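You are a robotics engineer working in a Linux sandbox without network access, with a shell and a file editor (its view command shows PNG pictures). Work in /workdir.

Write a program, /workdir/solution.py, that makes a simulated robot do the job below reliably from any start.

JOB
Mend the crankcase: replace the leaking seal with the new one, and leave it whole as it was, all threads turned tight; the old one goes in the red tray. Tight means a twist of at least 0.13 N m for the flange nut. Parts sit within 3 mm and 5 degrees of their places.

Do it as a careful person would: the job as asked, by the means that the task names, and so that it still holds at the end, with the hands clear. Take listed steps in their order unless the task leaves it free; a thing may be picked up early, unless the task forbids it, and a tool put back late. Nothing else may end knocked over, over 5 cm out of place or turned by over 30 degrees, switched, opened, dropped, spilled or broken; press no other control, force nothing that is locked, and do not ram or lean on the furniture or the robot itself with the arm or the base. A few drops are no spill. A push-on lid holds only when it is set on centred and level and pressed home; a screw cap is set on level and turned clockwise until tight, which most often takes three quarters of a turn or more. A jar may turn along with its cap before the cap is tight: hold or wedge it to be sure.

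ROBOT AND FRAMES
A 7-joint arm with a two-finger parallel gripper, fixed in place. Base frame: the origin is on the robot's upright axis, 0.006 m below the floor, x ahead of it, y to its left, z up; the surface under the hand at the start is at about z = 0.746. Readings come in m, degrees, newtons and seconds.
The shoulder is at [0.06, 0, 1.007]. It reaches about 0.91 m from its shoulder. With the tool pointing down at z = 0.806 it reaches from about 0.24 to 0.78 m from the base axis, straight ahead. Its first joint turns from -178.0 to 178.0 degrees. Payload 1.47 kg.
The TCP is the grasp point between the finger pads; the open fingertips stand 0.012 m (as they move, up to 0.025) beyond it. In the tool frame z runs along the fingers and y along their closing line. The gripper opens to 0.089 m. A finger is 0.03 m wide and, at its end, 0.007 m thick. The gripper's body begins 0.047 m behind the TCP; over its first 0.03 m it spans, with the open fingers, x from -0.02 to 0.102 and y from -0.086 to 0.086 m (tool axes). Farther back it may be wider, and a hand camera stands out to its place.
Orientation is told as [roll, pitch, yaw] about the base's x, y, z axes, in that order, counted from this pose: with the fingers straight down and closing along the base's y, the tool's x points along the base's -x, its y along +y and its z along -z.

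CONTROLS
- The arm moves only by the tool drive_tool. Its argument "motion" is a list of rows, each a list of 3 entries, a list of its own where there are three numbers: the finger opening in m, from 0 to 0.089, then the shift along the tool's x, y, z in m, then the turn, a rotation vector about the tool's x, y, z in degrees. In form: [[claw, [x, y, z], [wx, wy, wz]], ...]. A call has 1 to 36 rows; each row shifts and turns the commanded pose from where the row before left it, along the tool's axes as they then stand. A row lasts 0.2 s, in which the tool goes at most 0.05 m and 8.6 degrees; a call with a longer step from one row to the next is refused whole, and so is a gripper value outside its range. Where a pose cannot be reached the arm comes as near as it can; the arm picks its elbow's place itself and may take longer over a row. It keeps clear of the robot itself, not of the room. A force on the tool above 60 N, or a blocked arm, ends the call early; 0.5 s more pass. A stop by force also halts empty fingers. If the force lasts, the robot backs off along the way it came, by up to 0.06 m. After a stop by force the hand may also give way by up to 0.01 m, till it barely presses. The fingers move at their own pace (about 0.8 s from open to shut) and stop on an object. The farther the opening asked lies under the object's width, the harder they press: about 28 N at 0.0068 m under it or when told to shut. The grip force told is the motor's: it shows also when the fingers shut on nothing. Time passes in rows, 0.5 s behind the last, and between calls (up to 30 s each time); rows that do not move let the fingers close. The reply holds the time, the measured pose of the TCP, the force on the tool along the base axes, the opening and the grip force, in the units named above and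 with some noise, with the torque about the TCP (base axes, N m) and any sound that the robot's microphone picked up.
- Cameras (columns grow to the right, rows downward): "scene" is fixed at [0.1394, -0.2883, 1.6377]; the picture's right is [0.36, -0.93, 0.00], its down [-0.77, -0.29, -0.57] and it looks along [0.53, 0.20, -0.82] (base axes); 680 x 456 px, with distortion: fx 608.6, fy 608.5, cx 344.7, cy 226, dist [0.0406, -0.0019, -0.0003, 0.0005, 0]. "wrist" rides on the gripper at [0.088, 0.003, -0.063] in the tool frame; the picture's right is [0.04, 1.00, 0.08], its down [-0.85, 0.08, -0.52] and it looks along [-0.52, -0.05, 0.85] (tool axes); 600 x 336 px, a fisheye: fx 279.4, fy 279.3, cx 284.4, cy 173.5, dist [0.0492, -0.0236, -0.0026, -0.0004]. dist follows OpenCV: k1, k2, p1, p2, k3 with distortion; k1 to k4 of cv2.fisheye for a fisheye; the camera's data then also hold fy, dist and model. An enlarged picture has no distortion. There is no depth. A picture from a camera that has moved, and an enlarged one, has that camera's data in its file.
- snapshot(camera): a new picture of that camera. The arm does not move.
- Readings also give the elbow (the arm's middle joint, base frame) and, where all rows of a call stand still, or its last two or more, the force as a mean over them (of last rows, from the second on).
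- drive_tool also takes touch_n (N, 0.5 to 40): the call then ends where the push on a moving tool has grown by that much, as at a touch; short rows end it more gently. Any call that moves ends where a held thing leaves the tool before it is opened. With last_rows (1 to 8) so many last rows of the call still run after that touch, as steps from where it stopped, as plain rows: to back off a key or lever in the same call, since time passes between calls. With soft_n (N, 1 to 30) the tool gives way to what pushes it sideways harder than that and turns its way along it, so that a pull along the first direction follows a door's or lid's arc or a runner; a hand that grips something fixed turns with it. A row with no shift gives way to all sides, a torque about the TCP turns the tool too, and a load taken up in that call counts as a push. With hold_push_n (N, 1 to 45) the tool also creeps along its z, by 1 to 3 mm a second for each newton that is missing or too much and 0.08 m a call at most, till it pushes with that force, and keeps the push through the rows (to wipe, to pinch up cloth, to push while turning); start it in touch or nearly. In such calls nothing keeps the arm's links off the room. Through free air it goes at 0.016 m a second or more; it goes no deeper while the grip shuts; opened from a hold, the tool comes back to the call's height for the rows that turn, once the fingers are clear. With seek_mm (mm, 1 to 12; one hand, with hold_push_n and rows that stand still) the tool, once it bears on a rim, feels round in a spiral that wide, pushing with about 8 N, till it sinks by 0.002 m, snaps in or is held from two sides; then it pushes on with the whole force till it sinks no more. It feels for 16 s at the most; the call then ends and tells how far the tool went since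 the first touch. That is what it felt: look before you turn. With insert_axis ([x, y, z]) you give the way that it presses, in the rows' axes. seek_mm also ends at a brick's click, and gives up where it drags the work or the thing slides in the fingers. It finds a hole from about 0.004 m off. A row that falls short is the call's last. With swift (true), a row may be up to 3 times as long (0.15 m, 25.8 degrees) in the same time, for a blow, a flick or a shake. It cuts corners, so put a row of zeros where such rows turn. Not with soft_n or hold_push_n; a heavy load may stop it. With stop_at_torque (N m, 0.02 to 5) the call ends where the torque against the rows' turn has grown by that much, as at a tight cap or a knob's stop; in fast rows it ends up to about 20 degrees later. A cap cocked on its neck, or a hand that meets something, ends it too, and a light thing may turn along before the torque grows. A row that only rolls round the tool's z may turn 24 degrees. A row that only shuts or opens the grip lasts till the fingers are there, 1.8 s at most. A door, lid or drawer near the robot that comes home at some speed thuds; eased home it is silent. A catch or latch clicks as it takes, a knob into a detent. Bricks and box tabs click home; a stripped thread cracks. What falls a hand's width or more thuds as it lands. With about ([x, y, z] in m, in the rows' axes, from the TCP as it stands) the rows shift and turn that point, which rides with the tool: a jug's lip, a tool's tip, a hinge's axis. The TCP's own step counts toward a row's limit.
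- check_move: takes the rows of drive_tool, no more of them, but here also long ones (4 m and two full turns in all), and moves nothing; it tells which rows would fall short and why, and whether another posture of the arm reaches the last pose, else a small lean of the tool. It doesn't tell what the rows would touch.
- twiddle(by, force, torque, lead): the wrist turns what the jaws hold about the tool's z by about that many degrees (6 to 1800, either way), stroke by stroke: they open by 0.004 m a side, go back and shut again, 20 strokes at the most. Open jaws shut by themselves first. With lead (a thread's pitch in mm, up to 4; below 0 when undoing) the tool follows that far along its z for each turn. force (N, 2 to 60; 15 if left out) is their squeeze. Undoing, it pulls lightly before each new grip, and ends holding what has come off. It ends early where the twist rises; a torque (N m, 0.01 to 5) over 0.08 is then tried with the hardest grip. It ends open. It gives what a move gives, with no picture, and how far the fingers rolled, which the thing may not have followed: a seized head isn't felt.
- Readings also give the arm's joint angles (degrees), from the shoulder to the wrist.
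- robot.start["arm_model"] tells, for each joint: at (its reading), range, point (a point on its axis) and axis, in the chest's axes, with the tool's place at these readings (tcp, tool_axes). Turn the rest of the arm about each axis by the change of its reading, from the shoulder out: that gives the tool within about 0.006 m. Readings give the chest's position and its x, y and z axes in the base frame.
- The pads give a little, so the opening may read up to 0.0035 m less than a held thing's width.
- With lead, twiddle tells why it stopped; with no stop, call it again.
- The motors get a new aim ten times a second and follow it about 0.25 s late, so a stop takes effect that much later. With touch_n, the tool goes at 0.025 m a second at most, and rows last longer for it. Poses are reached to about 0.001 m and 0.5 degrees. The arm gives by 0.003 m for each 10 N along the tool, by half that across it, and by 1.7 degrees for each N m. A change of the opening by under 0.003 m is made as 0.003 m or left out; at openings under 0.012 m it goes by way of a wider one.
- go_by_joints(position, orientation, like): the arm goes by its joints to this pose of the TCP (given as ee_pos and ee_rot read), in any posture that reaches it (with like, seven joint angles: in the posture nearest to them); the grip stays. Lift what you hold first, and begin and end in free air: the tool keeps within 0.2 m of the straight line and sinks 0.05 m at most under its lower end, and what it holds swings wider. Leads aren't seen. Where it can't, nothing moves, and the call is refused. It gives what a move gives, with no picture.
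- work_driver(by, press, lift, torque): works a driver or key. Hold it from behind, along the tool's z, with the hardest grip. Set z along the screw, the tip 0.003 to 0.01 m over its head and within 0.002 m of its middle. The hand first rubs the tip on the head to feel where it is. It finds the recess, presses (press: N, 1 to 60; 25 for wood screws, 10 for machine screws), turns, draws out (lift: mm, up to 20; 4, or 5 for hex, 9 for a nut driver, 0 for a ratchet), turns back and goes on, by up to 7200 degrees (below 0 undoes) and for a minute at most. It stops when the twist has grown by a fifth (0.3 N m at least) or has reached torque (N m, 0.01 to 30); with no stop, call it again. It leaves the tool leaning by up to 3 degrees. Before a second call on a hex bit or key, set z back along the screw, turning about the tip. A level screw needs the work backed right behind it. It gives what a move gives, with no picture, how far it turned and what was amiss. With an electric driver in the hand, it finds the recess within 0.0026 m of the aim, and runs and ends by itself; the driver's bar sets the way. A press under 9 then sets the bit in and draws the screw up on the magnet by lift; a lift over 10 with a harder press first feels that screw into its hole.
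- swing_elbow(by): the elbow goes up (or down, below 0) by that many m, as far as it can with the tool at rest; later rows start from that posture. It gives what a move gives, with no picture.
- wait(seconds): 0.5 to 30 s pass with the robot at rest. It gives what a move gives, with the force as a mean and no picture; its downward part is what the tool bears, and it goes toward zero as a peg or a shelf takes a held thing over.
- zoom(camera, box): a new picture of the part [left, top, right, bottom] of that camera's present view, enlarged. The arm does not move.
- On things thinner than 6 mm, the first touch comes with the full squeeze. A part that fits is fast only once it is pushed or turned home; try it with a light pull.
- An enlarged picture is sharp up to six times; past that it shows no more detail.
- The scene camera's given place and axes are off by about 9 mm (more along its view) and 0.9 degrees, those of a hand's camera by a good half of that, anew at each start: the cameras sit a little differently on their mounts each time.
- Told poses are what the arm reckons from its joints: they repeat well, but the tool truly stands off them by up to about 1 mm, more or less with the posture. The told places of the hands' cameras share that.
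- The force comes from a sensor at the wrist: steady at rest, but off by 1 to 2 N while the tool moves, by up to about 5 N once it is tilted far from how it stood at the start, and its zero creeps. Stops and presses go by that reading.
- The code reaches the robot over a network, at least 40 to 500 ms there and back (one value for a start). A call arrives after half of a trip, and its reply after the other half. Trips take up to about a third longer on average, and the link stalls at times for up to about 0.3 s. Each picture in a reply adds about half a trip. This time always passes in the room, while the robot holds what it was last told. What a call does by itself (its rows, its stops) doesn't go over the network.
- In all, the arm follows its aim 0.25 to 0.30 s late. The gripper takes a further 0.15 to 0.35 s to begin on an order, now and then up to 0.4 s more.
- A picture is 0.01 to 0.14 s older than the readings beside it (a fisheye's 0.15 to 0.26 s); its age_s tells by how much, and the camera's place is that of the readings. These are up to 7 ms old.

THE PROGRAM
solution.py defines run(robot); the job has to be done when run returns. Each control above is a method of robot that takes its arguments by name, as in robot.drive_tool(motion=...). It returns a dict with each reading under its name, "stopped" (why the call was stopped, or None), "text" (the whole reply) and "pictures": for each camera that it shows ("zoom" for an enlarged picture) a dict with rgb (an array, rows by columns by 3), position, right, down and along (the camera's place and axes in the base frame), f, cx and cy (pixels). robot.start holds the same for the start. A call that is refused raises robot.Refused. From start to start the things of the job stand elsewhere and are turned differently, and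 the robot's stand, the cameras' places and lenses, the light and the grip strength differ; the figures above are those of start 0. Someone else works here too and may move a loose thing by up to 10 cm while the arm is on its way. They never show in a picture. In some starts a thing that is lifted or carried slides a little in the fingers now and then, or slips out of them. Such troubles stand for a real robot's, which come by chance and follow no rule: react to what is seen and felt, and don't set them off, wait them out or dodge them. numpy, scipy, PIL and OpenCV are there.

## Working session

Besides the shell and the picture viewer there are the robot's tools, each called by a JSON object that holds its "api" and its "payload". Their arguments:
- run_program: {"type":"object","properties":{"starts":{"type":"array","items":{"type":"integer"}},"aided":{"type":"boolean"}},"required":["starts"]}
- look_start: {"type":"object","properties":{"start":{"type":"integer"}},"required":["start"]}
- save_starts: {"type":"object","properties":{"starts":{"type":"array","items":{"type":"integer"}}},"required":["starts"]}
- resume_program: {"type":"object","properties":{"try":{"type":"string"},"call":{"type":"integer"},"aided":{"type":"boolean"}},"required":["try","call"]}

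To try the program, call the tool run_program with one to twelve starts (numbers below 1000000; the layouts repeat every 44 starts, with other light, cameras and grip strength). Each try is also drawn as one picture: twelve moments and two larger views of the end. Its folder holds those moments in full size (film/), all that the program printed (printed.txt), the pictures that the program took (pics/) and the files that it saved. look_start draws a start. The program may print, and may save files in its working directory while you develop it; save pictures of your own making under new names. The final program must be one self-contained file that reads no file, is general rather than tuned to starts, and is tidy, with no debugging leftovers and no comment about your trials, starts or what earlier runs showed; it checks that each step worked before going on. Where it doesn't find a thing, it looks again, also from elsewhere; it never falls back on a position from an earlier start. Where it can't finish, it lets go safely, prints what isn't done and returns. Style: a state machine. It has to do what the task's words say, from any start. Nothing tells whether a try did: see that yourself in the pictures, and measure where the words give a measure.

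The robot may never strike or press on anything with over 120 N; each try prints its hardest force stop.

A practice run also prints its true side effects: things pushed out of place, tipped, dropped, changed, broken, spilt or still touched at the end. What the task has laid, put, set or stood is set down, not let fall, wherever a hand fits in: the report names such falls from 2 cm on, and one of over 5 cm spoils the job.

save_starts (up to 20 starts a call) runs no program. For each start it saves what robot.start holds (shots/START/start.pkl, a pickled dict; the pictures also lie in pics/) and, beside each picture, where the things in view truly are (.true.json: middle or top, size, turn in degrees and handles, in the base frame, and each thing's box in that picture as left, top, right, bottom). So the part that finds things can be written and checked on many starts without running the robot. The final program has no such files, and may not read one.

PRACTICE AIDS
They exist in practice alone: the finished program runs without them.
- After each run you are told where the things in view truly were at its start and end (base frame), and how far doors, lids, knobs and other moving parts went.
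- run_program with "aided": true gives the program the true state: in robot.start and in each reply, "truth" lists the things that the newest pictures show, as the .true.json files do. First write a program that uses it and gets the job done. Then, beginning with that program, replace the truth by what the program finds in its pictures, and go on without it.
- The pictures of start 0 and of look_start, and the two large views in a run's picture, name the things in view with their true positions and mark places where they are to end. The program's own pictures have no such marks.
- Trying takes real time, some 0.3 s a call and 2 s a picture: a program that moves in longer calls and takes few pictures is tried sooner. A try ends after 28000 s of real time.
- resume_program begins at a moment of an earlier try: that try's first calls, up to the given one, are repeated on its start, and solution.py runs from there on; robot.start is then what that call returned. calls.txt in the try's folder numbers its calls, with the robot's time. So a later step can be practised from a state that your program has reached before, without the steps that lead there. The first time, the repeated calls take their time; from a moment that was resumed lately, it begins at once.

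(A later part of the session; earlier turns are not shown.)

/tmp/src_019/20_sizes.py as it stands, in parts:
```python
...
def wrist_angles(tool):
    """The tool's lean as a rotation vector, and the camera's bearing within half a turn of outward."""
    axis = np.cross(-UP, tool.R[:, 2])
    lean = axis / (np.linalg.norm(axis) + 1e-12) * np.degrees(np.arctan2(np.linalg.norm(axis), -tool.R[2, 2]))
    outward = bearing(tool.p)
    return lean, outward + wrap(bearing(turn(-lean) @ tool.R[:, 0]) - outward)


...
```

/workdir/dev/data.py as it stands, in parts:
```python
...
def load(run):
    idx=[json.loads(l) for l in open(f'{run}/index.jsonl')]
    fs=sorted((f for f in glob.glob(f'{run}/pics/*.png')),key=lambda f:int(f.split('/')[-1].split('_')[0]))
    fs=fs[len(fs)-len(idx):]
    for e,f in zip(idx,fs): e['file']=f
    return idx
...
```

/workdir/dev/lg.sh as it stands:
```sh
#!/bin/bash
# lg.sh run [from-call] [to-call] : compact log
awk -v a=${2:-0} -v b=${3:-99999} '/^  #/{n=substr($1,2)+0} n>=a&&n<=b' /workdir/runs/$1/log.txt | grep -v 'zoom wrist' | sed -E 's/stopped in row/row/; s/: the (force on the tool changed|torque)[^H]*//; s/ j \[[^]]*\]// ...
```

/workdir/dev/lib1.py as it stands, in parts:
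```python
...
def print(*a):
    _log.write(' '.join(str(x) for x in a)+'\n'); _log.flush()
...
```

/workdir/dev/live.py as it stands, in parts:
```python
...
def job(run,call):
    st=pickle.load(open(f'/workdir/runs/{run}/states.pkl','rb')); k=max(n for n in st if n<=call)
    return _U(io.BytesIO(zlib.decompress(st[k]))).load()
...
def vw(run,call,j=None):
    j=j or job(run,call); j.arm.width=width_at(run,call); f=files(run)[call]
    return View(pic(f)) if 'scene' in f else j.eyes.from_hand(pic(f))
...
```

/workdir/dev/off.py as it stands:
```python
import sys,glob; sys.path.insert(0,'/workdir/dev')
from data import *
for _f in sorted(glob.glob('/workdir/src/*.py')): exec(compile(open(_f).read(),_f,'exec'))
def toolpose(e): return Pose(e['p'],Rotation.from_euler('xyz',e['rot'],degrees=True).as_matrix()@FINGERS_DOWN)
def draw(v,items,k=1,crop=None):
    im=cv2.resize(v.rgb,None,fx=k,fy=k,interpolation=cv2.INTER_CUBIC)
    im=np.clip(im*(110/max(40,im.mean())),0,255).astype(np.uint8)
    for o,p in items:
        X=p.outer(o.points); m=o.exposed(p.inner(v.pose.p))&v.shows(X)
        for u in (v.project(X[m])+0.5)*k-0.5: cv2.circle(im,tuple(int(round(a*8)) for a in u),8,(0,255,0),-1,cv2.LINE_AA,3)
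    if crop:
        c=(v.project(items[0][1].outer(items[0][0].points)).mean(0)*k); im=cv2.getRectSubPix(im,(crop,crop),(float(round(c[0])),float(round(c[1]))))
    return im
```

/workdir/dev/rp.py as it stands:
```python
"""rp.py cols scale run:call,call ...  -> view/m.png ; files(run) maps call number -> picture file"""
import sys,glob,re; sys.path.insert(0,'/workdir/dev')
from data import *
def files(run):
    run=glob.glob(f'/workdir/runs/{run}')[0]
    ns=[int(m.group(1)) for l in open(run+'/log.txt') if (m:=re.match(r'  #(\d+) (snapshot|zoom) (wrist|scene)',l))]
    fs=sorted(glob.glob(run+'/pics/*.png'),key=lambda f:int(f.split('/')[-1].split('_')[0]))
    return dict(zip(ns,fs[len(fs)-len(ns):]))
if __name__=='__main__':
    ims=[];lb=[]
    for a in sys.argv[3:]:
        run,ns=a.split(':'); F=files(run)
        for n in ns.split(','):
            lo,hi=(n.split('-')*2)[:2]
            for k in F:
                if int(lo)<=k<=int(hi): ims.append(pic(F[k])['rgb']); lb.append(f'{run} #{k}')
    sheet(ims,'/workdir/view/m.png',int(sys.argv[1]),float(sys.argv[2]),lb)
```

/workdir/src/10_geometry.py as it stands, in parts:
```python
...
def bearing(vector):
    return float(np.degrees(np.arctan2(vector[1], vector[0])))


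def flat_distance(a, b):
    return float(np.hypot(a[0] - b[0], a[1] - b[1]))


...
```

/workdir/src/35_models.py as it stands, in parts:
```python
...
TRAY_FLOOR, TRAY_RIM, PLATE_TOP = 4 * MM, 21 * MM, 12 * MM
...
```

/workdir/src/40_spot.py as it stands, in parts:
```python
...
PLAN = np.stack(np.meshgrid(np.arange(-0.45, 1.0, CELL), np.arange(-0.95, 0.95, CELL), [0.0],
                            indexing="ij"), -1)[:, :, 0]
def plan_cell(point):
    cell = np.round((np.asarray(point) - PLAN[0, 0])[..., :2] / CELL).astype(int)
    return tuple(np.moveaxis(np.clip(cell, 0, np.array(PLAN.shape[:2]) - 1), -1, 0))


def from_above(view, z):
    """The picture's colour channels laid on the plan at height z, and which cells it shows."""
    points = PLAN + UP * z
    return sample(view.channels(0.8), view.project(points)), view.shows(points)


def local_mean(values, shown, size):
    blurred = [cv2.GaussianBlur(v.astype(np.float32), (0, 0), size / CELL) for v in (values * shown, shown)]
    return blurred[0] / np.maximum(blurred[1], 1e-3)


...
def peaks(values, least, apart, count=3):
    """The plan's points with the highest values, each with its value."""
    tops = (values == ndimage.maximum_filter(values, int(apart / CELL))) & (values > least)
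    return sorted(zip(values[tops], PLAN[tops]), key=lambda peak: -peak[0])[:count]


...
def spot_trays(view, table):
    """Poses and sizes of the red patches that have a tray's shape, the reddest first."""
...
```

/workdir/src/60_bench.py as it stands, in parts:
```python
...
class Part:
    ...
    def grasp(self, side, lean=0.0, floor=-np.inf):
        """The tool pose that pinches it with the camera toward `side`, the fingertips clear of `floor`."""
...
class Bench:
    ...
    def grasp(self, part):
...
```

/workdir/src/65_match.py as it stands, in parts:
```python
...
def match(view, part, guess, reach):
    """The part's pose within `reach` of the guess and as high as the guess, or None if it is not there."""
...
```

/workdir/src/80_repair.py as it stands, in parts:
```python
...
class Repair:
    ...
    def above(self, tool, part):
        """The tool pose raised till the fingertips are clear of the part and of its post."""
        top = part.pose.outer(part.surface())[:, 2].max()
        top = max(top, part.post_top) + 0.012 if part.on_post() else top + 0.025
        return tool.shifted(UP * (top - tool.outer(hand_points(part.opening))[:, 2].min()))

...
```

```bash
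cd /workdir && dev/lg.sh 023_start53 190 217
```

```text
 #190 t743 21 [578.6,-62.3,901.2] [0.1,0.0,-177.8] F [-0.2,-0.2,0.3] T 0.0 w 51.2 0.0
 match leaking seal score [0.76] guess [578.5,-62.9,806.8] -> ([579.0,-62.9,806.8],1.9,0) true [579.0,-63.0] foot 0.808 tilt 0 yaw -88.0
STATE GRIP leaking seal DISCARD call 191 t 742.6
 #192 t744 3 [579.6,-62.9,901.2] [0.1,0.0,-178.3] F [-0.1,0.0,0.3] T 0.0 w 51.2 0.0
 #193 t748 14 {'touch': 7} [579.6,-62.9,835.4] [0.1,-0.1,-177.8] F [-0.1,-0.1,0.2] T 0.0 w 51.2 0.0
 #194 t750 1 [579.8,-63.0,836.2] [0.0,0.0,-177.8] F [-1.1,0.1,2.7] T 0.01 w 38.8 24.7
 match leaking seal score [0.66] guess [579.0,-62.9,806.8] -> ([578.1,-62.8,806.8],1.9,0) true [579.0,-63.0] foot 0.808 tilt 0 yaw -88.0
STATE LIFT leaking seal DISCARD call 195 t 750.4
 #196 t755 14 {'touch': 40} [579.4,-62.7,902.9] [0.0,0.0,-177.8] F [0.0,-0.3,0.1] T 0.0 w 38.8 24.7 HEARD pop
STATE DISCARD leaking seal DISCARD call 196 t 754.6
 #197 t758 15 [637.1,220.3,933.7] [-0.2,0.0,129.4] F [0.0,0.2,0.1] T 0.0 w 38.8 25.0
 #198 snapshot wrist
 #199 t762 10 [635.8,219.0,785.6] [0.0,-0.3,150.1] F [-0.1,0.0,0.2] T 0.01 w 38.8 24.7
 held leaking seal score [0.8] d ([0.03,0.01,0.78],[-0.0,-0.4,0.0]) [634.1,219.8,755.6] true [635.0,219.0] foot 0.757 tilt 1 yaw -120.0
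 #201 t767 15 {'touch': 3.5} [635.9,219.1,767.2] [0.1,0.2,150.5] F [-0.4,-0.1,0.5] T 0.0 w 38.8 24.7 STOP row 12
 #202 t768 1 [635.9,219.1,767.2] [0.1,0.2,150.4] F [-0.3,-0.1,0.2] T 0.0 w 45.6 0.0
 #203 t770 4 [635.4,218.5,798.3] [0.1,0.2,150.4] F [0.0,-0.1,0.3] T 0.0 w 45.6 0.2
STATE LOCATE leaking seal DISCARD call 203 t 769.8
 #204 t774 15 [634.5,220.0,797.9] [0.0,0.1,-164.7] F [-0.1,-0.3,0.2] T 0.0 w 50.8 0.0
 match leaking seal score [0.89] guess [634.7,219.9,738.3] -> ([635.4,219.8,738.3],-29.8,0) true [636.0,219.0] foot 0.739 tilt 0 yaw -120.0
 #206 t777 6 [634.6,219.9,894.9] [0.0,0.1,-164.7] F [0.1,-0.4,0.3] T 0.0 w 50.8 0.0
 #207 snapshot wrist
STATE GRIP leaking seal DISCARD call 207 t 776.6
 #208 t780 8 [634.5,219.8,797.8] [0.0,0.1,-164.7] F [-0.1,-0.2,0.1] T 0.01 w 50.8 0.2
 #209 t782 7 {'touch': 7} [635.1,219.8,767.6] [0.0,0.1,-164.7] F [0.1,-0.1,0.5] T 0.01 w 50.8 0.0
 #210 t784 1 [635.4,219.6,768.0] [0.0,0.1,-164.7] F [0.3,0.0,1.0] T 0.01 w 32.8 6.8
TROUBLE the fingers did not shut on the leaking seal
STATE RECOVER leaking seal DISCARD call 210 t 783.8
 #211 t786 1 [635.2,219.6,767.3] [0.0,0.1,-164.7] F [0.1,-0.2,0.1] T 0.0 w 51.6 0.2
 #212 t787 4 [634.7,219.7,798.4] [0.0,0.1,-164.7] F [-0.1,-0.1,0.1] T 0.0 w 51.6 0.0
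STATE LOCATE leaking seal DISCARD call 212 t 787.1
 #213 t789 3 [635.1,219.8,798.4] [0.0,0.1,-164.7] F [0.0,0.1,0.1] T 0.0 w 51.6 0.1
 match leaking seal score [0.88] guess [635.4,219.8,738.3] -> ([635.6,220.1,738.3],-29.8,0) true [636.0,220.0] foot 0.739 tilt 0 yaw -120.0
 #215 t792 6 [635.8,220.0,894.6] [0.0,0.1,-164.7] F [-0.2,-0.3,0.2] T 0.0 w 51.6 0.1
 #216 snapshot wrist
STATE NEXT_STEP leaking seal DISCARD call 216 t 791.5
STATE LOCATE new seal FIT call 216 t 791.5
 #217 t798 22 [707.1,-191.4,795.0] [0.1,-0.3,149.7] F [0.0,-0.2,0.1] T 0.0 w 51.6 0.0
```

```bash
cd /workdir && cat dev/build.py; python3 - <<'EOF'
import pickle
d=pickle.load(open('/workdir/shots/0/start.pkl','rb'))
import pprint; pprint.pprint(d['arm_model'],width=200,compact=True)
EOF
cd dev; python3 - <<'EOF'
from live import *
j=job('023_start46',249); B=j.bench; P=B.new_seal
g=B.grasp(P); a=j.above(g,P); print(g.p,a.p,wrist_angles(g),bearing(g.p))
j=job('023_start53',203)
for n in (198,207,216):
    v=vw('023_start53',n,j); print(n,[(p.p.round(3),s.round(3)) for p,s in spot_trays(v,j.bench.table)])
EOF
cd ..; python3 dev/rp.py 2 1 023_start53:207,216
```

```text
"""build.py final | build.py dev [until-expr] [run call] [patch-code]"""
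import sys,glob,pickle,base64
src=''.join(open(f).read() for f in sorted(glob.glob('/workdir/src/*.py')))
if sys.argv[1]=='dev':
    a=sys.argv[2:]+['']*4
    src+=open('/workdir/dev/wrap.py').read()
    res=base64.b64encode(pickle.load(open(f'/workdir/runs/{a[1]}/states.pkl','rb'))[int(a[2])]).decode() if a[1] else ''
    src+=f'\n_UNTIL=lambda job: {a[0] or False}\n_RESUME={res!r}\n_RESUME_CALL={a[2] or 0}\ndef _PATCH(job):\n    exec({a[3]!r},_G,dict(job=job))\n'
open('/workdir/solution.py','w').write(src); compile(src,'solution.py','exec')
{'at': [66.23, -38.59, -38.03, 117.1, -22.68, 94.61, -147.13],
 'axis': [[0.0, 0.0, 1.0], [-0.9152, 0.4031, 0.0], [-0.2514, -0.5708, 0.7817], [-0.5267, 0.7582, 0.3843], [0.8374, 0.5405, 0.0813], [-0.5423, 0.8402, 0.0], [0.0007, 0.0005, -1.0]],
 'point': [[0.06, 0.0, 0.0], [0.06, 0.0, 0.0], [-0.0137, -0.1672, 0.229], [0.029, -0.1507, 0.2548], [0.3271, 0.0062, 0.3539], [0.3271, 0.0062, 0.3539], [0.391, 0.0474, 0.257]],
 'range': [[-175.0, 175.0], [-116.0, 118.0], [-175.0, 175.0], [-3.0, 181.0], [-175.0, 175.0], [-95.0, 178.0], [-175.0, 175.0]],
 'slides': [False, False, False, False, False, False, False],
 'tcp': [0.3911, 0.0475, 0.1072],
 'tool_axes': [[-1.0, 0.0005, -0.0007], [0.0005, 1.0, 0.0005], [0.0007, 0.0005, -1.0]]}
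[ 0.156      -0.713       0.77201859] [ 0.156     -0.713      0.8030027] (array([ 0., -0.,  0.]), -135.00000000000003) -77.65851621090415
198 [(array([0.635, 0.22 , 0.734]), array([0.099, 0.132]))]
207 []
216 [(array([0.634, 0.218, 0.734]), array([0.129, 0.099]))]
```

View /workdir/view/m.png

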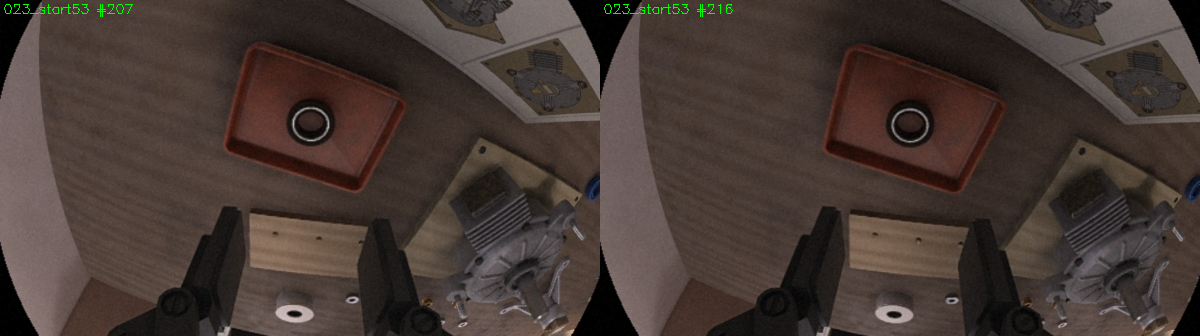

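```bash
cd /workdir/dev; python3 - <<'EOF'
from live import *
j=job('023_start53',203); ims=[]
for n in (207,216):
    v=vw('023_start53',n,j); table=j.bench.table
    colours, shown = from_above(v, table + 0.7 * TRAY_RIM)
    red = colours[..., 1] / 2 - colours[..., 2]
    inside, around = local_mean(red, shown, 0.015), local_mean(red, shown, 0.12)
    for s, point in peaks((inside - around) * shown, 0.25, 0.15):
        cell = plan_cell(point)
        m=shown & (red > (inside[cell] + around[cell]) / 2)
        patches, _ = ndimage.label(ndimage.binary_fill_holes(m))
        cells = PLAN[patches == patches[cell]][:, :2]
        print(n,s,point,inside[cell],around[cell],cv2.minAreaRect(cells.astype(np.float32)))
    c=plan_cell([0.635,0.22,0]); sl=np.s_[c[0]-50:c[0]+50,c[1]-50:c[1]+50]
    ims+= [np.clip(red[sl]*250,0,255)*shown[sl],m[sl]*255.]
cv2.imwrite('../view/m.png',cv2.resize(np.hstack(ims),None,fx=3,fy=3,interpolation=0))
EOF
```

```text
Traceback (most recent call last):
  File "<stdin>", line 15, in <module>
NameError: name 'm' is not defined
```

View /workdir/view/m.png

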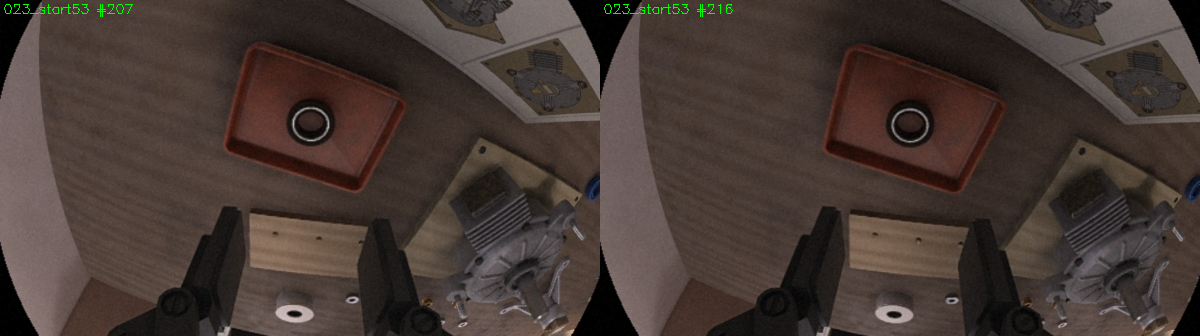

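```bash
cd /workdir/dev; cat > t_tray.py <<'EOF'
from live import *
import glob
for run in sorted(glob.glob('/workdir/runs/023*')+glob.glob('/workdir/runs/022_start49')+glob.glob('/workdir/runs/022_start54')):
    run=run.split('/')[-1]; out=[]
    calls=[int(m.group(1)) for l in open(f'/workdir/runs/{run}/log.txt') if (m:=re.match(r'  #(\d+) snapshot wrist',l))]
    J=job(run,9999); 
    for n in [c for c in calls if c>30]:
        v=vw(run,n,J); table=J.bench.table
        colours, shown = from_above(v, table + 0.7 * TRAY_RIM)
        red = colours[..., 1] / 2 - colours[..., 2]
        inside, around = local_mean(red, shown, 0.015), local_mean(red, shown, 0.12)
        for s, point in peaks((inside - around) * shown, 0.08, 0.15):
            cell = plan_cell(point)
            patches, _ = ndimage.label(ndimage.binary_fill_holes(shown & (red > (inside[cell] + around[cell]) / 2)))
            mid,sides,a=cv2.minAreaRect(PLAN[patches == patches[cell]][:, :2].astype(np.float32))
            ok=0.065 < min(sides) < 0.125 and 0.09 < max(sides) < 0.16
            true=flat_distance(point,J.bench.tray.p)<0.07
            if true: out.append('%.2f%s'%(s,'' if ok else '(shape)'))
            elif ok: out.append('FALSE%.2f'%s)
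    print(run,*out)
EOF
python3 t_tray.py
```

```text
022_start49 0.76 0.71 FALSE0.10 0.66 0.58
022_start54 0.40 0.39 0.30 0.26
023_start20 0.52 0.50 0.40 0.31
023_start44 0.59 0.57 0.57 0.54
023_start46 0.55 FALSE0.12 0.52 0.37 0.35 0.31
023_start47 0.56 0.55 0.44 0.39
023_start48 0.49 0.48 0.36 0.30
023_start50 0.72 0.69 0.52 0.45
023_start51 0.53 0.50 0.38 FALSE0.14 0.41
023_start52 0.68 0.64 0.48 0.40
023_start53 0.40 0.39 0.30 0.25 0.25
023_start55 0.60(shape) 0.58 0.56 0.43 0.42
023_start56 0.60 0.57 0.45 0.32
023_start57 0.62 0.60 FALSE0.09 0.46 0.39
```

```bash
cd /workdir; python3 - <<'EOF'
import glob,re
for run in sorted(glob.glob('runs/023*')+['runs/022_start49','runs/022_start54']):
    st='';on=[];off=[]
    for l in open(run+'/log.txt'):
        if l.startswith('STATE'):
            st=l[6:]
            if st.startswith('SCREW'): on.append([0,0])
            if st.startswith('UNSCREW'): off.append(0)
        if (m:=re.match(r'  #\d+ t\d+ drive (\d+)  ',l)) and int(m.group(1))>=9 and int(m.group(1))%9==0:
            if st.startswith('SCREW'): on[-1][0]+=int(m.group(1))//9
            if st.startswith('UNSCREW'): off[-1]+=int(m.group(1))//9
        if st.startswith('SCREW') and 'stop_' in l: on[-1][1]+=1
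    if on: print(run,off,on)
EOF
dev/lg.sh 023_start48 432 452; dev/lg.sh 023_start48 490 512
```

```text
runs/022_start49 [37, 37, 37] [[27, 9], [27, 9], [27, 9]]
runs/022_start54 [33, 33, 33] [[26, 4], [26, 3], [26, 3]]
runs/023_start44 [34, 34, 34] [[29, 6], [27, 4], [29, 4]]
runs/023_start48 [41, 41, 41] [[28, 12], [28, 12]]
runs/023_start50 [39, 39, 39] [[28, 12], [26, 14], [26, 11]]
runs/023_start52 [36, 36, 36] [[29, 5], [29, 6], [29, 5]]
runs/023_start53 [34, 34, 34] [[27, 7], [27, 7], [29, 7]]
runs/023_start56 [37, 37, 37] [[27, 8], [27, 9], [27, 9]]
runs/023_start57 [38, 38, 38] [[45, 1]]
 #432 t1176 3 [415.7,-34.0,774.5] [0.1,-0.3,-151.2] F [-0.4,0.1,0.2] T 0.03 w 12.8 21.5
STATE FIT nut FIT call 432 t 1176.0
 #433 t1184 35 [505.2,-213.2,869.2] [0.0,-0.6,81.4] F [-0.1,-0.1,0.2] T 0.03 w 12.8 21.5
 held nut score [0.94] d ([-0.0,0.2,-0.06],[0.2,0.1,1.0]) [505.5,-212.8,841.5] true [505.0,-214.0] foot 0.842 tilt 0 yaw -128.0
 #435 t1185 3 [505.3,-213.3,869.3] [0.0,-0.6,81.4] F [-0.2,-0.1,0.2] T 0.03 w 12.8 21.6
 #436 t1187 5 {'touch': 3.5} [505.4,-213.1,864.6] [0.0,-0.6,81.4] F [-0.3,0.0,0.8] T 0.04 w 12.8 21.8 STOP row 4
 #437 t1188 3 [505.5,-213.1,864.4] [0.3,-0.3,21.4] F [-0.7,2.7,1.0] T 0.03 w 12.8 21.6
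 #438 t1189 1 [505.4,-213.6,864.4] [0.4,-0.3,21.4] F [-0.1,-0.1,0.2] T 0.03 w 22.0 0.2
 #439 t1190 3 [505.7,-213.9,884.1] [0.3,-0.3,21.4] F [-0.4,-0.2,0.4] T 0.01 w 22.0 0.0
STATE LOCATE nut FIT call 439 t 1190.5
 #440 t1195 18 [505.1,-214.0,882.8] [-0.1,0.0,83.3] F [-0.2,0.2,0.5] T 0.02 w 22.0 0.1
 match nut score [0.96] guess [505.3,-213.2,835.4] -> ([505.6,-211.7,835.4],-158.6,0) true [505.0,-213.0] foot 0.837 tilt 0 yaw 171.0
STATE SCREW nut FIT call 441 t 1194.7
 #442 t1196 3 [505.9,-211.7,882.0] [-0.1,0.0,81.8] F [-0.3,-0.1,0.3] T 0.02 w 22.0 0.1
 #443 t1198 4 {'touch': 7} [505.6,-211.7,863.4] [0.0,0.0,81.3] F [0.0,-0.3,0.5] T 0.02 w 22.0 0.1
 #444 t1199 1 [505.6,-211.7,863.6] [0.0,0.0,81.3] F [-0.2,-0.1,0.7] T 0.01 w 12.8 21.7
 #445 t1203 12 {'stop_': 0.06} [506.7,-212.4,863.6] [0.0,-0.1,23.1] F [1.9,-1.8,0.3] T 0.03 w 12.8 21.9
 #446 t1216 36 [506.9,-212.4,862.7] [0.2,0.2,22.9] F [2.4,-2.0,0.4] T 0.01 w 12.8 21.5
 #447 t1229 36 [506.3,-212.4,861.5] [0.1,0.2,22.9] F [2.2,-2.2,0.4] T 0.03 w 12.8 21.2
 #448 t1243 36 [506.0,-212.8,860.8] [-0.1,-0.1,23.1] F [2.6,-1.9,0.0] T 0.03 w 12.8 21.9
 #449 t1256 36 [506.4,-212.4,859.6] [0.1,0.1,23.0] F [2.6,-2.2,0.3] T 0.03 w 12.8 21.8
 #450 t1270 36 [506.7,-212.5,858.9] [0.2,0.1,23.0] F [2.1,-1.9,0.3] T 0.03 w 12.8 21.7
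 #451 t1283 36 [505.7,-212.6,857.9] [0.0,0.4,23.0] F [-1.8,-1.8,0.5] T 0.02 w 12.8 21.3
 #452 t1296 36 [506.6,-212.5,857.3] [0.2,0.0,23.0] F [2.1,-1.9,0.1] T 0.03 w 12.8 21.7
 #490 t1356 3 [506.3,-212.4,855.7] [0.2,0.0,83.4] F [0.3,-0.3,0.1] T 0.01 w 22.0 0.0
 #491 t1357 1 [505.5,-211.8,855.5] [0.2,0.1,83.3] F [-0.3,0.1,0.1] T 0.02 w 12.8 21.8
 #492 t1360 12 {'stop_': 0.06} [506.4,-212.4,855.5] [0.2,0.0,23.2] F [3.0,-2.2,0.1] T 0.02 w 12.8 22.0
 #493 t1361 1 [505.5,-212.1,856.0] [0.2,0.0,23.2] F [-0.2,-0.2,-0.1] T 0.01 w 22.0 0.0
 #494 t1363 3 [505.6,-212.1,856.0] [0.2,0.0,23.2] F [-0.2,-0.3,0.0] T 0.01 w 22.0 0.1
 #495 t1364 3 [505.6,-212.2,855.9] [0.2,0.1,83.2] F [-0.2,-0.1,0.1] T 0.01 w 22.0 0.1
 #496 t1365 1 [505.5,-212.3,855.9] [0.2,0.1,83.2] F [-0.4,-0.1,0.1] T 0.0 w 12.8 22.1
 #497 t1370 12 {'stop_': 0.06} [506.2,-212.8,855.7] [0.1,0.1,23.6] F [0.0,-0.2,0.0] T -0.01 w 12.8 21.6 STOP row 12
 #498 t1370 1 [506.2,-212.8,855.7] [0.1,0.1,20.8] F [-0.1,-0.3,0.1] T 0.04 w 12.8 21.9
 #499 t1371 1 {'stop_': 0.06} [506.2,-212.8,855.7] [0.1,0.1,20.7] F [0.0,-0.2,0.1] T 0.05 w 12.8 21.4
 #500 t1372 1 [506.2,-212.8,855.7] [0.1,0.1,20.7] F [-0.2,0.0,0.2] T 0.02 w 22.0 0.1
 #501 t1374 3 [506.2,-212.8,855.7] [0.1,0.1,20.7] F [-0.1,-0.1,0.2] T 0.02 w 22.0 0.2
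 #502 t1375 3 [506.4,-212.8,855.7] [0.1,0.1,80.8] F [-0.2,0.0,-0.1] T 0.01 w 22.0 0.0
 #503 t1376 1 [505.7,-212.6,855.6] [0.2,0.0,80.7] F [-2.7,0.6,0.5] T -0.01 w 12.8 21.5
 #504 t1377 12 {'stop_': 0.06} [505.7,-212.6,855.6] [0.2,0.1,79.2] F [-0.6,0.1,0.1] T -0.02 w 12.8 21.4 STOP row 2
 #505 t1378 1 [505.7,-212.6,855.6] [0.2,0.1,76.9] F [0.1,-0.1,0.2] T 0.11 w 12.8 21.6
 #506 t1379 1 [505.7,-212.6,855.6] [0.2,0.1,73.9] F [-0.2,-0.2,0.3] T 0.17 w 12.8 21.4
 #507 t1380 1 [505.7,-212.6,855.6] [0.2,0.1,70.8] F [-0.1,-0.2,0.3] T 0.18 w 12.8 21.3
 #508 t1380 1 [505.8,-212.6,855.6] [0.2,0.1,68.0] F [-0.5,0.4,0.7] T 0.24 w 12.8 21.5
 #509 t1382 1 [505.7,-212.6,855.6] [0.2,0.1,67.5] F [0.0,0.1,0.4] T 0.02 w 22.4 0.0
 #510 t1383 4 [505.8,-212.8,882.3] [0.2,0.1,67.5] F [-0.2,0.1,0.0] T 0.02 w 22.4 0.1
STATE LOCATE nut FIT call 510 t 1382.9
 #511 t1385 7 [505.3,-213.4,875.5] [0.1,0.0,53.4] F [-0.2,0.1,0.2] T 0.01 w 22.4 0.0
 match nut score [0.9] guess [505.3,-213.2,828.3] -> ([505.2,-213.0,828.3],-108.9,0) true [505.0,-213.0] foot 0.828 tilt 0 yaw 39.0
STATE NEXT_STEP nut FIT call 512 t 1384.9
STATE LOCATE nut FIT call 512 t 1384.9
```

```bash
cd /workdir; python3 - <<'EOF'
import glob,re,collections
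c=collections.defaultdict(list)
for run in sorted(glob.glob('runs/023*')+['runs/022_start49','runs/022_start54']):
    st=''
    for l in open(run+'/log.txt'):
        if l.startswith('STATE'):
            st=l[6:].split(' call')[0]
            if st.startswith('FIT'): c[st].append(0)
        if st.startswith('FIT') and 'touch' in l: c[st][-1]+=1
for k,v in c.items(): print(k,collections.Counter(v))
EOF
dev/lg.sh 023_start47 155 160; dev/lg.sh 023_start47 280 283;  dev/lg.sh 023_start44 407 412; python3 dev/sum.py 023 30 | grep -E "start|slid" | cut -c1-110 | grep -v "FIT nut"
```

```text
FIT new seal FIT Counter({1: 11, 3: 1, 4: 1})
FIT splash shield FIT Counter({1: 7, 5: 2, 0: 1, 2: 1})
FIT pump FIT Counter({1: 10, 0: 5})
FIT spacer FIT Counter({1: 30})
FIT nut FIT Counter({10: 20, 1: 18, 7: 2, 3: 2, 0: 1, 8: 1})
 #155 t685 15 [416.8,-121.4,784.0] [0.3,-0.2,93.4] F [0.0,0.6,0.0] T 0.0 w 14.0 24.9
 held nut score [0.94] d ([0.01,-0.01,-1.16],[0.0,-0.7,11.5]) [416.5,-121.0,757.5] true [416.0,-122.0] foot 0.757 tilt 0 yaw -13.0
 #157 t687 16 {'touch': 3.5} [417.2,-121.4,773.8] [0.3,-0.2,93.5] F [0.2,0.4,0.2] T 0.0 w 3.8 0.2 STOP row 6: the held thing left the tool; the commanded pose is now the measured one
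TROUBLE the part slipped out of the fingers
STATE RECOVER nut PARK call 157 t 687.3
 #158 t689 1 [417.1,-121.4,773.8] [0.3,-0.2,93.5] F [0.2,0.4,0.2] T 0.0 w 21.3 0.1
 #159 t690 3 [416.8,-121.0,798.2] [0.3,-0.2,93.5] F [0.3,0.4,0.0] T 0.0 w 21.3 0.0
STATE LOCATE nut PARK call 159 t 690.1
 #160 t694 15 [417.0,-120.9,798.5] [0.1,-0.1,138.5] F [0.1,0.2,0.1] T 0.0 w 21.3 0.0
 match splash shield score [0.91] guess [370.7,126.1,738.3] -> ([370.9,126.3,738.3],15.0,0) true [370.0,125.0] foot 0.738 tilt 0 yaw -75.0
STATE LIFT splash shield FIT call 280 t 960.6
 #281 t962 3 [370.9,125.8,779.2] [0.1,0.0,-165.0] F [0.0,0.6,-0.1] T 0.0 w 54.9 27.6
STATE FIT splash shield FIT call 281 t 962.3
 #282 t966 23 [556.8,-49.1,915.9] [0.0,-0.1,-174.3] F [0.0,0.8,-0.1] T -0.01 w 45.8 0.1 STOP row 17: the held thing left the tool; the commanded pose is now the measured one
TROUBLE the part slipped out of the fingers
STATE RECOVER splash shield FIT call 282 t 966.4
 #283 t968 1 [556.9,-48.9,916.1] [0.0,0.0,-174.2] F [0.2,0.8,0.3] T 0.0 w 70.0 0.1 HEARD thud,thud
 #407 t1266 1 [389.5,-150.0,773.0] [-0.1,-0.2,130.2] F [-0.7,0.5,1.0] T 0.01 w 12.3 22.6
 match nut score [0.91] guess [389.3,-149.7,745.3] -> ([389.3,-149.7,745.3],-49.0,0) true [390.0,-150.0] foot 0.746 tilt 0 yaw 160.0
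STATE LIFT nut FIT call 408 t 1266.1
 #409 t1268 3 [389.6,-149.8,785.2] [-0.1,-0.2,130.2] F [-0.5,0.1,0.6] T 0.01 w 12.3 22.4
STATE FIT nut FIT call 409 t 1268.0
 #410 t1269 36 [388.7,-149.6,873.6] [-0.1,-0.1,130.3] F [-1.0,0.5,0.4] T 0.02 w 3.6 0.0 STOP row 4: the held thing left the tool; the commanded pose is now the measured one
TROUBLE the part slipped out of the fingers
STATE RECOVER nut FIT call 410 t 1269.3
 #411 t1271 1 [388.6,-149.3,873.4] [-0.1,-0.2,130.2] F [-0.8,-0.1,0.8] T 0.01 w 21.6 0.2
 #412 t1272 3 [388.7,-149.3,873.4] [-0.1,-0.2,130.2] F [-0.7,0.1,0.7] T 0.01 w 21.6 0.1
STATE LOCATE nut FIT call 412 t 1272.1
023_start20 calls 243 states 72 end [FIT new seal FIT] T [] p low 
      #238 slid FIT new seal FIT [-0.87, -0.07, -3.67] [0.1, 12.0, 0.0]
023_start44 calls 518 states 141 end [WITHDRAW nut FIT] T [0.21, 0.22, 0.22] p low m:spacer=0.01@307 h:spacer=
      #167 slid PARK pump PARK [-1.02, 0.03, 2.43] [-0.2, -1.2, -0.3]
      #219 slid FIT new seal FIT [0.12, -0.01, -0.92] [-0.1, -1.7, 0.0]
      #255 slid FIT pump FIT [-0.25, 0.78, 3.7] [-1.1, -0.3, -0.0]
      #269 slid FIT pump FIT [-0.2, 0.62, 4.48] [-0.9, -0.1, -0.3]
023_start46 calls 259 states 69 end [RECOVER new seal FIT] T [] p low 
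023_start47 calls 380 states 84 end [RECOVER splash shield FIT] T [] ps low m:spacer=0.64@196 m:shield=0.16@28
023_start48 calls 791 states 150 end [RECOVER nut FIT] T [0.24, 0.2] ps low m:spacer=0.65@182 h:spacer=0.56@31
      #709 slid PARK nut FIT [-0.0, 0.09, -0.96] [0.7, 0.1, 0.9]
      #750 slid PARK nut FIT [-0.03, -0.01, 1.7] [0.0, 2.1, 0.1]
023_start50 calls 783 states 147 end [WITHDRAW nut FIT] T [0.19, 0.16, 0.21] ps low m:spacer=0.66@152 m:shield
      #294 slid FIT spacer FIT [-0.06, -0.02, 1.91] [0.5, 2.2, 0.0]
023_start51 calls 501 states 122 end [RECOVER nut FIT] T [] ps low m:nut=0.66@45 m:spacer=0.64@180 h:spacer=0.
023_start52 calls 520 states 130 end [WITHDRAW nut FIT] T [0.22, 0.19, 0.21] p low m:pump=0.06@258
023_start53 calls 538 states 134 end [WITHDRAW nut FIT] T [0.22, 0.18, 0.2] ps low m:spacer=0.63@151 m:seal=0.
      #168 slid PARK pump PARK [0.01, 0.24, 5.28] [-0.5, 0.1, -0.2]
      #269 slid FIT pump FIT [-0.16, 0.52, 5.12] [-0.8, -0.2, -0.0]
023_start55 calls 332 states 125 end [WITHDRAW new seal FIT] T [] p low m:seal=-0.02@223
023_start56 calls 649 states 136 end [WITHDRAW nut FIT] T [0.2, 0.2, 0.2] ps low m:spacer=0.65@152 m:shield=0.
023_start57 calls 566 states 136 end [RECOVER nut FIT] T [0.39] ps low h:spacer=0.62@305
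```

```bash
cd /workdir; dev/lg.sh 023_start47 148 154|cut -c1-120; for r in 022_start49 022_start54 023_start{20,44,46,47,48,50,51,52,53,55,56,57}; do echo -n "$r "; awk '/^STATE/{p=($2=="FIT"||$2=="PARK")&&$3=="pump"; k=0} p&&/drive/&&k==0{k=1; match($0,/F \[[^]]*\]/); f=substr($0,RSTART,RLENGTH); n=split(f,a,","); match($0,/ w [0-9.]+ [0-9.]+/); printf "| F%s%s rows %s",a[3],substr($0,RSTART,RLENGTH),$4} p&&/held/{match($0,/d \(\[[^]]*\]/); split(substr($0,RSTART,RLENGTH),b,","); printf " dz%s ",b[3]}' runs/$r/log.txt; echo; done; for r in runs/023*; do n=$(awk '/^STATE/{p=($2=="FIT")&&$3=="splash"} p' $r/log.txt | grep -c touch); [ $n -gt 1 ] && { echo $r; awk '/^STATE/{p=($2=="FIT")&&$3=="splash"} p' $r/log.txt | grep -E "touch|held" | sed -E 's/stopped in row/row/; s/: the (force on the tool changed|torque)[^H]*//; s/ j \[[^]]*\]//; s/ t[0-9]+ drive [0-9]+//; s/, /,/g; s/\] \[[^]]*\] F/] F/; s/ T [^ ]+//; s/ \([0-9.]+s\)//; s/  +/ /g;s/.touch.: //' | cut -c1-150; }; done
```

```text
 #148 t664 3 {'touch': 5} [550.3,-157.9,865.0] [-0.1,-0.1,94.1] F [1.3,0.4,0.3] T 0.01 w 14.0 24.6 STOP row 3
 #149 t666 1 [549.0,-158.1,865.1] [-0.2,-0.1,94.1] F [0.5,0.5,0.0] T 0.0 w 22.0 0.0
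 #150 t667 3 [549.1,-158.1,865.0] [-0.2,-0.1,94.1] F [0.5,0.5,0.0] T 0.0 w 22.0 0.0
 #151 t668 1 [550.2,-158.2,865.1] [-0.3,-0.1,94.1] F [3.0,0.3,-0.1] T -0.01 w 14.0 24.6
 #152 t678 27 [550.0,-158.0,865.0] [-0.1,0.1,94.1] F [0.7,0.5,0.0] T 0.0 w 14.0 25.5
 #153 t680 3 {'touch': 5} [549.7,-158.0,870.2] [-0.1,0.1,93.9] F [0.4,0.4,-0.1] T 0.0 w 14.0 24.8
STATE LIFT nut PARK call 153 t 679.8
 #154 t681 1 {'touch': 12} [549.7,-158.0,872.3] [-0.1,0.1,93.9] F [0.2,0.5,-0.2] T 0.0 w 14.0 25.2
STATE PARK nut PARK call 154 t 680.7
022_start49 | F -6.9] w 62.5 27.7 rows 27 dz -0.05] | F -7.1] w 62.5 27.8 rows 27 dz -0.29] | F -7.2] w 62.5 28.1 rows 27 dz -0.03] | F -7.0] w 62.5 27.8 rows 27 dz -0.29] 
022_start54 | F -7.5] w 61.9 28.0 rows 28 dz 0.31] | F -7.1] w 61.9 27.8 rows 28 dz 4.34] | F -7.2] w 61.9 27.7 rows 28 dz 2.8]  dz 0.01] | F -7.4] w 61.9 27.3 rows 28 dz 0.11] 
023_start20 | F -6.5] w 66.1 27.8 rows 23 dz 0.1] 
023_start44 | F -6.0] w 63.2 28.0 rows 23 dz 2.43]  dz -0.04] | F -5.5] w 63.2 28.3 rows 24 dz 3.7] | F -5.5] w 63.2 28.0 rows 23 dz 0.05] | F -5.9] w 63.2 28.2 rows 24 dz 4.48] | F -5.6] w 63.2 28.2 rows 23 dz -0.06] | F -5.8] w 63.2 27.5 rows 24 dz 0.13] 
023_start46 | F -7.4] w 63.3 27.5 rows 22 dz 0.16] 
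023_start47 | F -7.4] w 63.3 27.5 rows 20 dz 0.4] 
023_start48 | F -7.1] w 64.8 27.4 rows 22 dz 0.1] | F -7.0] w 64.8 27.6 rows 22 dz -0.12] 
023_start50 | F -6.0] w 61.3 27.8 rows 24 dz 0.02] | F -6.2] w 61.3 28.3 rows 25 dz -0.31] 
023_start51 | F -3.4] w 64.0 28.5 rows 26 dz -0.28] | F -3.2] w 64.0 27.3 rows 26 dz -0.46] 
023_start52 | F -5.2] w 66.1 28.2 rows 22 dz -0.01] | F -5.3] w 66.1 28.1 rows 24 dz -0.53] 
023_start53 | F -5.5] w 62.4 28.5 rows 21 dz 5.28]  dz -0.01] | F -5.3] w 62.4 27.7 rows 22 dz 5.12] | F -5.5] w 62.4 28.1 rows 21 dz -0.01] | F -5.5] w 62.4 28.0 rows 22 dz 0.09] 
023_start55 | F -4.6] w 62.4 27.3 rows 21 dz -0.01] 
023_start56 | F -6.6] w 62.3 27.8 rows 21 dz 0.01] | F -7.1] w 62.3 28.4 rows 22 dz -0.23] 
023_start57 | F -8.3] w 65.9 28.1 rows 23 dz 0.18] | F -8.5] w 65.7 27.8 rows 23 dz -0.44] 
runs/023_start48
 held splash shield score [0.85] d ([-0.0,-0.01,0.02],[-0.4,-0.2,-0.0]) [560.5,-140.5,876.8] true [561.0,-141.0] foot 0.877 tilt 0 yaw -112.0
 #269 {6} [560.0,-141.1,877.7] F [-0.2,0.0,0.2] w 54.0 16.7 STOP row 14
 #270 {6} [559.9,-140.8,833.9] F [-0.2,-0.1,1.2] w 54.0 16.3 STOP row 20
runs/023_start56
 held splash shield score [0.78] d ([0.0,-0.02,-0.07],[-0.1,1.0,-0.0]) [543.5,-175.4,869.2] true [543.0,-176.0] foot 0.869 tilt 0 yaw -111.0
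 #252 {6} [543.8,-175.4,869.9] F [0.1,0.3,-0.7] w 51.9 17.1 STOP row 14
 #253 {6} [543.8,-175.4,870.2] F [0.0,0.3,-0.5] w 51.9 17.7 STOP row 3
 held splash shield score [0.77] d ([-0.0,-0.01,-0.11],[-0.1,1.1,0.0]) [543.5,-175.2,844.6] true [543.0,-175.0] foot 0.844 tilt 0 yaw -111.0
 #257 {6} [544.1,-175.7,870.7] F [-0.8,0.3,-0.2] w 51.9 16.8 STOP row 4
 #258 {6} [544.2,-175.8,870.9] F [-0.7,0.1,-0.5] w 51.9 16.6 STOP row 3
 held splash shield score [0.75] d ([-0.0,-0.01,-0.14],[-0.0,1.0,0.0]) [544.2,-176.2,845.6] true [543.0,-176.0] foot 0.845 tilt 0 yaw -111.0
 #262 {6} [542.9,-175.0,827.6] F [0.2,0.5,0.1] w 51.9 16.8 STOP row 22
```

```bash
cd /workdir; dev/lg.sh 023_start47 122 142|cut -c1-140; for r in runs/023* runs/022_start{49,54}; do echo -n "$r "; awk '/^STATE/{p=($2=="UNSCREW"||$2=="SCREW"); if(m>0)printf "%s-%s ",f,m; m=0;f=0} p&&/drive/{match($0,/ w [0-9.]+/); w=substr($0,RSTART+3,RLENGTH-3)+0; if(w<18&&w>m)m=w; if(f==0&&w<18)f=w}' $r/log.txt; echo; done
```

```text
 #122 t514 28 [549.9,-157.7,876.2] [0.1,0.0,64.2] F [0.2,0.6,0.3] T 0.0 w 22.0 0.2
 match nut score [0.9] guess [549.6,-157.8,829.5] -> ([549.8,-158.2,829.5],-116.2,0) true [550.0,-159.0] foot 0.829 tilt 0 yaw -86.0
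STATE GRIP nut PARK call 123 t 513.5
 #124 t515 3 [550.2,-158.8,876.6] [0.1,0.0,63.7] F [0.2,0.4,0.2] T 0.0 w 22.0 0.1
 #125 t517 4 {'touch': 7} [550.0,-158.2,857.1] [0.1,0.0,63.7] F [0.3,0.3,0.4] T 0.0 w 22.0 0.1
 #126 t519 1 [550.2,-158.1,857.0] [0.0,-0.1,63.7] F [2.9,0.2,0.2] T -0.01 w 12.3 22.2
 match nut score [0.83] guess [549.8,-158.2,829.5] -> ([550.0,-158.0,829.5],-119.6,0) true [550.0,-159.0] foot 0.829 tilt 0 yaw -86.0
STATE UNSCREW nut PARK call 127 t 518.6
 #128 t520 2 [550.3,-158.2,857.1] [-0.1,0.0,93.8] F [3.1,0.3,0.3] T -0.02 w 12.3 21.6
 #129 t533 36 [550.3,-158.7,858.2] [-0.2,0.0,94.1] F [2.6,-0.9,1.8] T -0.02 w 14.0 25.0
 #130 t547 36 [550.4,-158.8,858.6] [0.0,0.0,94.3] F [3.8,-1.7,0.1] T -0.01 w 14.0 24.6
 #131 t560 36 [550.2,-158.5,859.6] [-0.1,0.0,94.5] F [3.1,0.0,0.0] T -0.02 w 14.0 24.8
 #132 t574 36 [550.3,-158.6,860.3] [-0.2,-0.1,94.3] F [3.3,0.4,0.0] T -0.02 w 13.6 25.5
 #133 t587 36 [550.2,-158.5,861.2] [0.1,0.1,94.2] F [2.7,-0.4,0.0] T -0.02 w 13.6 19.4
 #134 t600 36 [550.2,-158.6,862.0] [-0.1,0.2,94.1] F [3.6,-1.3,0.2] T -0.02 w 13.3 19.7
 #135 t613 36 [550.1,-158.3,862.8] [-0.2,-0.1,94.1] F [3.1,-0.1,0.0] T -0.01 w 13.3 20.2
 #136 t626 36 [550.2,-158.9,863.5] [-0.2,0.1,94.0] F [3.4,-1.7,-0.1] T -0.02 w 13.3 20.8
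 #137 t633 18 [550.2,-158.4,864.0] [-0.1,-0.1,94.1] F [2.9,0.2,-0.1] T -0.02 w 13.3 20.7
 #138 t634 3 {'touch': 5} [550.2,-158.4,864.0] [-0.2,-0.1,94.2] F [0.4,0.4,-0.2] T 0.0 w 12.9 20.7 STOP row 3
 #139 t636 1 [549.2,-158.6,864.2] [-0.2,-0.1,94.1] F [0.1,0.3,0.0] T 0.01 w 22.0 0.2
 #140 t637 3 [549.3,-158.6,864.1] [-0.2,-0.1,94.1] F [-0.1,0.4,-0.1] T 0.0 w 22.0 0.1
 #141 t638 1 [550.1,-158.4,864.0] [-0.3,-0.1,94.1] F [2.7,0.8,0.1] T -0.01 w 12.9 21.3
 #142 t648 27 [550.2,-158.7,864.5] [0.0,0.1,94.2] F [3.1,0.2,-0.2] T -0.01 w 14.0 25.0
runs/023_start20 12.9-13.2 13.2-13.2 13.2-13.2 
runs/023_start44 12.3-12.3 12.3-12.3 12.3-12.3 12.3-12.7 12.3-12.7 12.3-12.7 
runs/023_start46 12.3-12.9 12.3-12.9 12.3-12.9 
runs/023_start47 12.3-14 12.3-14 12.3-14 
runs/023_start48 12.8-12.8 12.8-12.8 12.8-12.8 12.8-12.8 12.8-14 
runs/023_start50 12-14 12.3-13.7 12-14 12-13.7 12-14 12-13.7 
runs/023_start51 12.8-12.8 12.8-12.8 12.4-12.8 
runs/023_start52 13.3-13.3 12.9-13.3 13.3-13.3 12.9-13.3 12.9-13.3 12.9-13.3 
runs/023_start53 12.4-12.4 12.4-12.4 12.4-12.4 12.4-12.4 12.4-12.4 12.4-12.4 
runs/023_start55 12.5-12.5 12.5-12.5 12.5-12.5 
runs/023_start56 12.5-12.5 12.5-12.5 12.5-12.5 12.5-12.5 12.5-12.5 12.5-12.5 
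runs/023_start57 12.7-13.2 12.7-13.2 13.2-13.2 13.2-13.2 
runs/022_start49 12.3-12.3 12.8-12.8 12.3-12.3 12.3-12.3 12.3-12.3 12.3-12.3 
runs/022_start54 12.3-12.3 12.3-12.3 12.3-12.3 12.3-12.3 12.3-12.3 12.3-13.7 
```

```bash
cd /workdir; grep -n "bearing(\|hypot\|0\.4[0-9]\|0\.53" src/60_bench.py src/80_repair.py src/50_arm.py | cut -c1-170
```

```text
src/60_bench.py:12:        self.radius = (np.hypot(self.bulk[:, 0], self.bulk[:, 1]) + self.bulk[:, 2]).max()
src/60_bench.py:109:                cost += abs(wrist_angles(tool)[1] - bearing(tool.p)) / 180
src/60_bench.py:130:        near = heading(bearing(self.case.p)) * 0.47
src/60_bench.py:141:        cost += 10 * np.maximum(0, abs(out - 0.53) - 0.14) + 10 * np.maximum(0, 0.3 + part.radius - PLAN @ self.case.R[:, 0])
src/80_repair.py:67:                arm.unfold(Pose(heading(outward) * 0.45 + UP * (TABLE_GUESS + 0.37), hand_axes(outward + 150)))
src/80_repair.py:130:        outward = bearing(point)
src/80_repair.py:131:        place = heading(outward) * np.clip(np.hypot(*point[:2]), 0.4, 0.58) + UP * (self.bench.table + 0.39)
src/80_repair.py:247:            tools = [eyes.overhead(at_height(middle, bench.table + 0.26 + part.height) - heading(bearing(middle)) * back,
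src/80_repair.py:248:                                   bearing(middle) + side, lean)
src/80_repair.py:291:        outward = bearing(nut.seat.p)
src/80_repair.py:339:                [(lean / 8 + abs(wrap(bearing(axes[:, 0]) - side)) / 150,
src/80_repair.py:340:                  self.resting(turn(heading(bearing(axes[:, 0]) - 90) * lean) @ axes, spot))
src/80_repair.py:361:            outward = bearing(place)
src/80_repair.py:362:            self.travel(Pose(heading(outward) * min(np.hypot(*place[:2]), 0.68) + UP * (bench.table + 0.2),
src/80_repair.py:487:            outward = bearing(self.bench.case.p)
src/80_repair.py:488:            self.travel(Pose(heading(outward) * 0.42 + UP * (self.bench.table + 0.32), hand_axes(outward)), WIDEST)
src/50_arm.py:73:        outward = bearing(goal.p)
```

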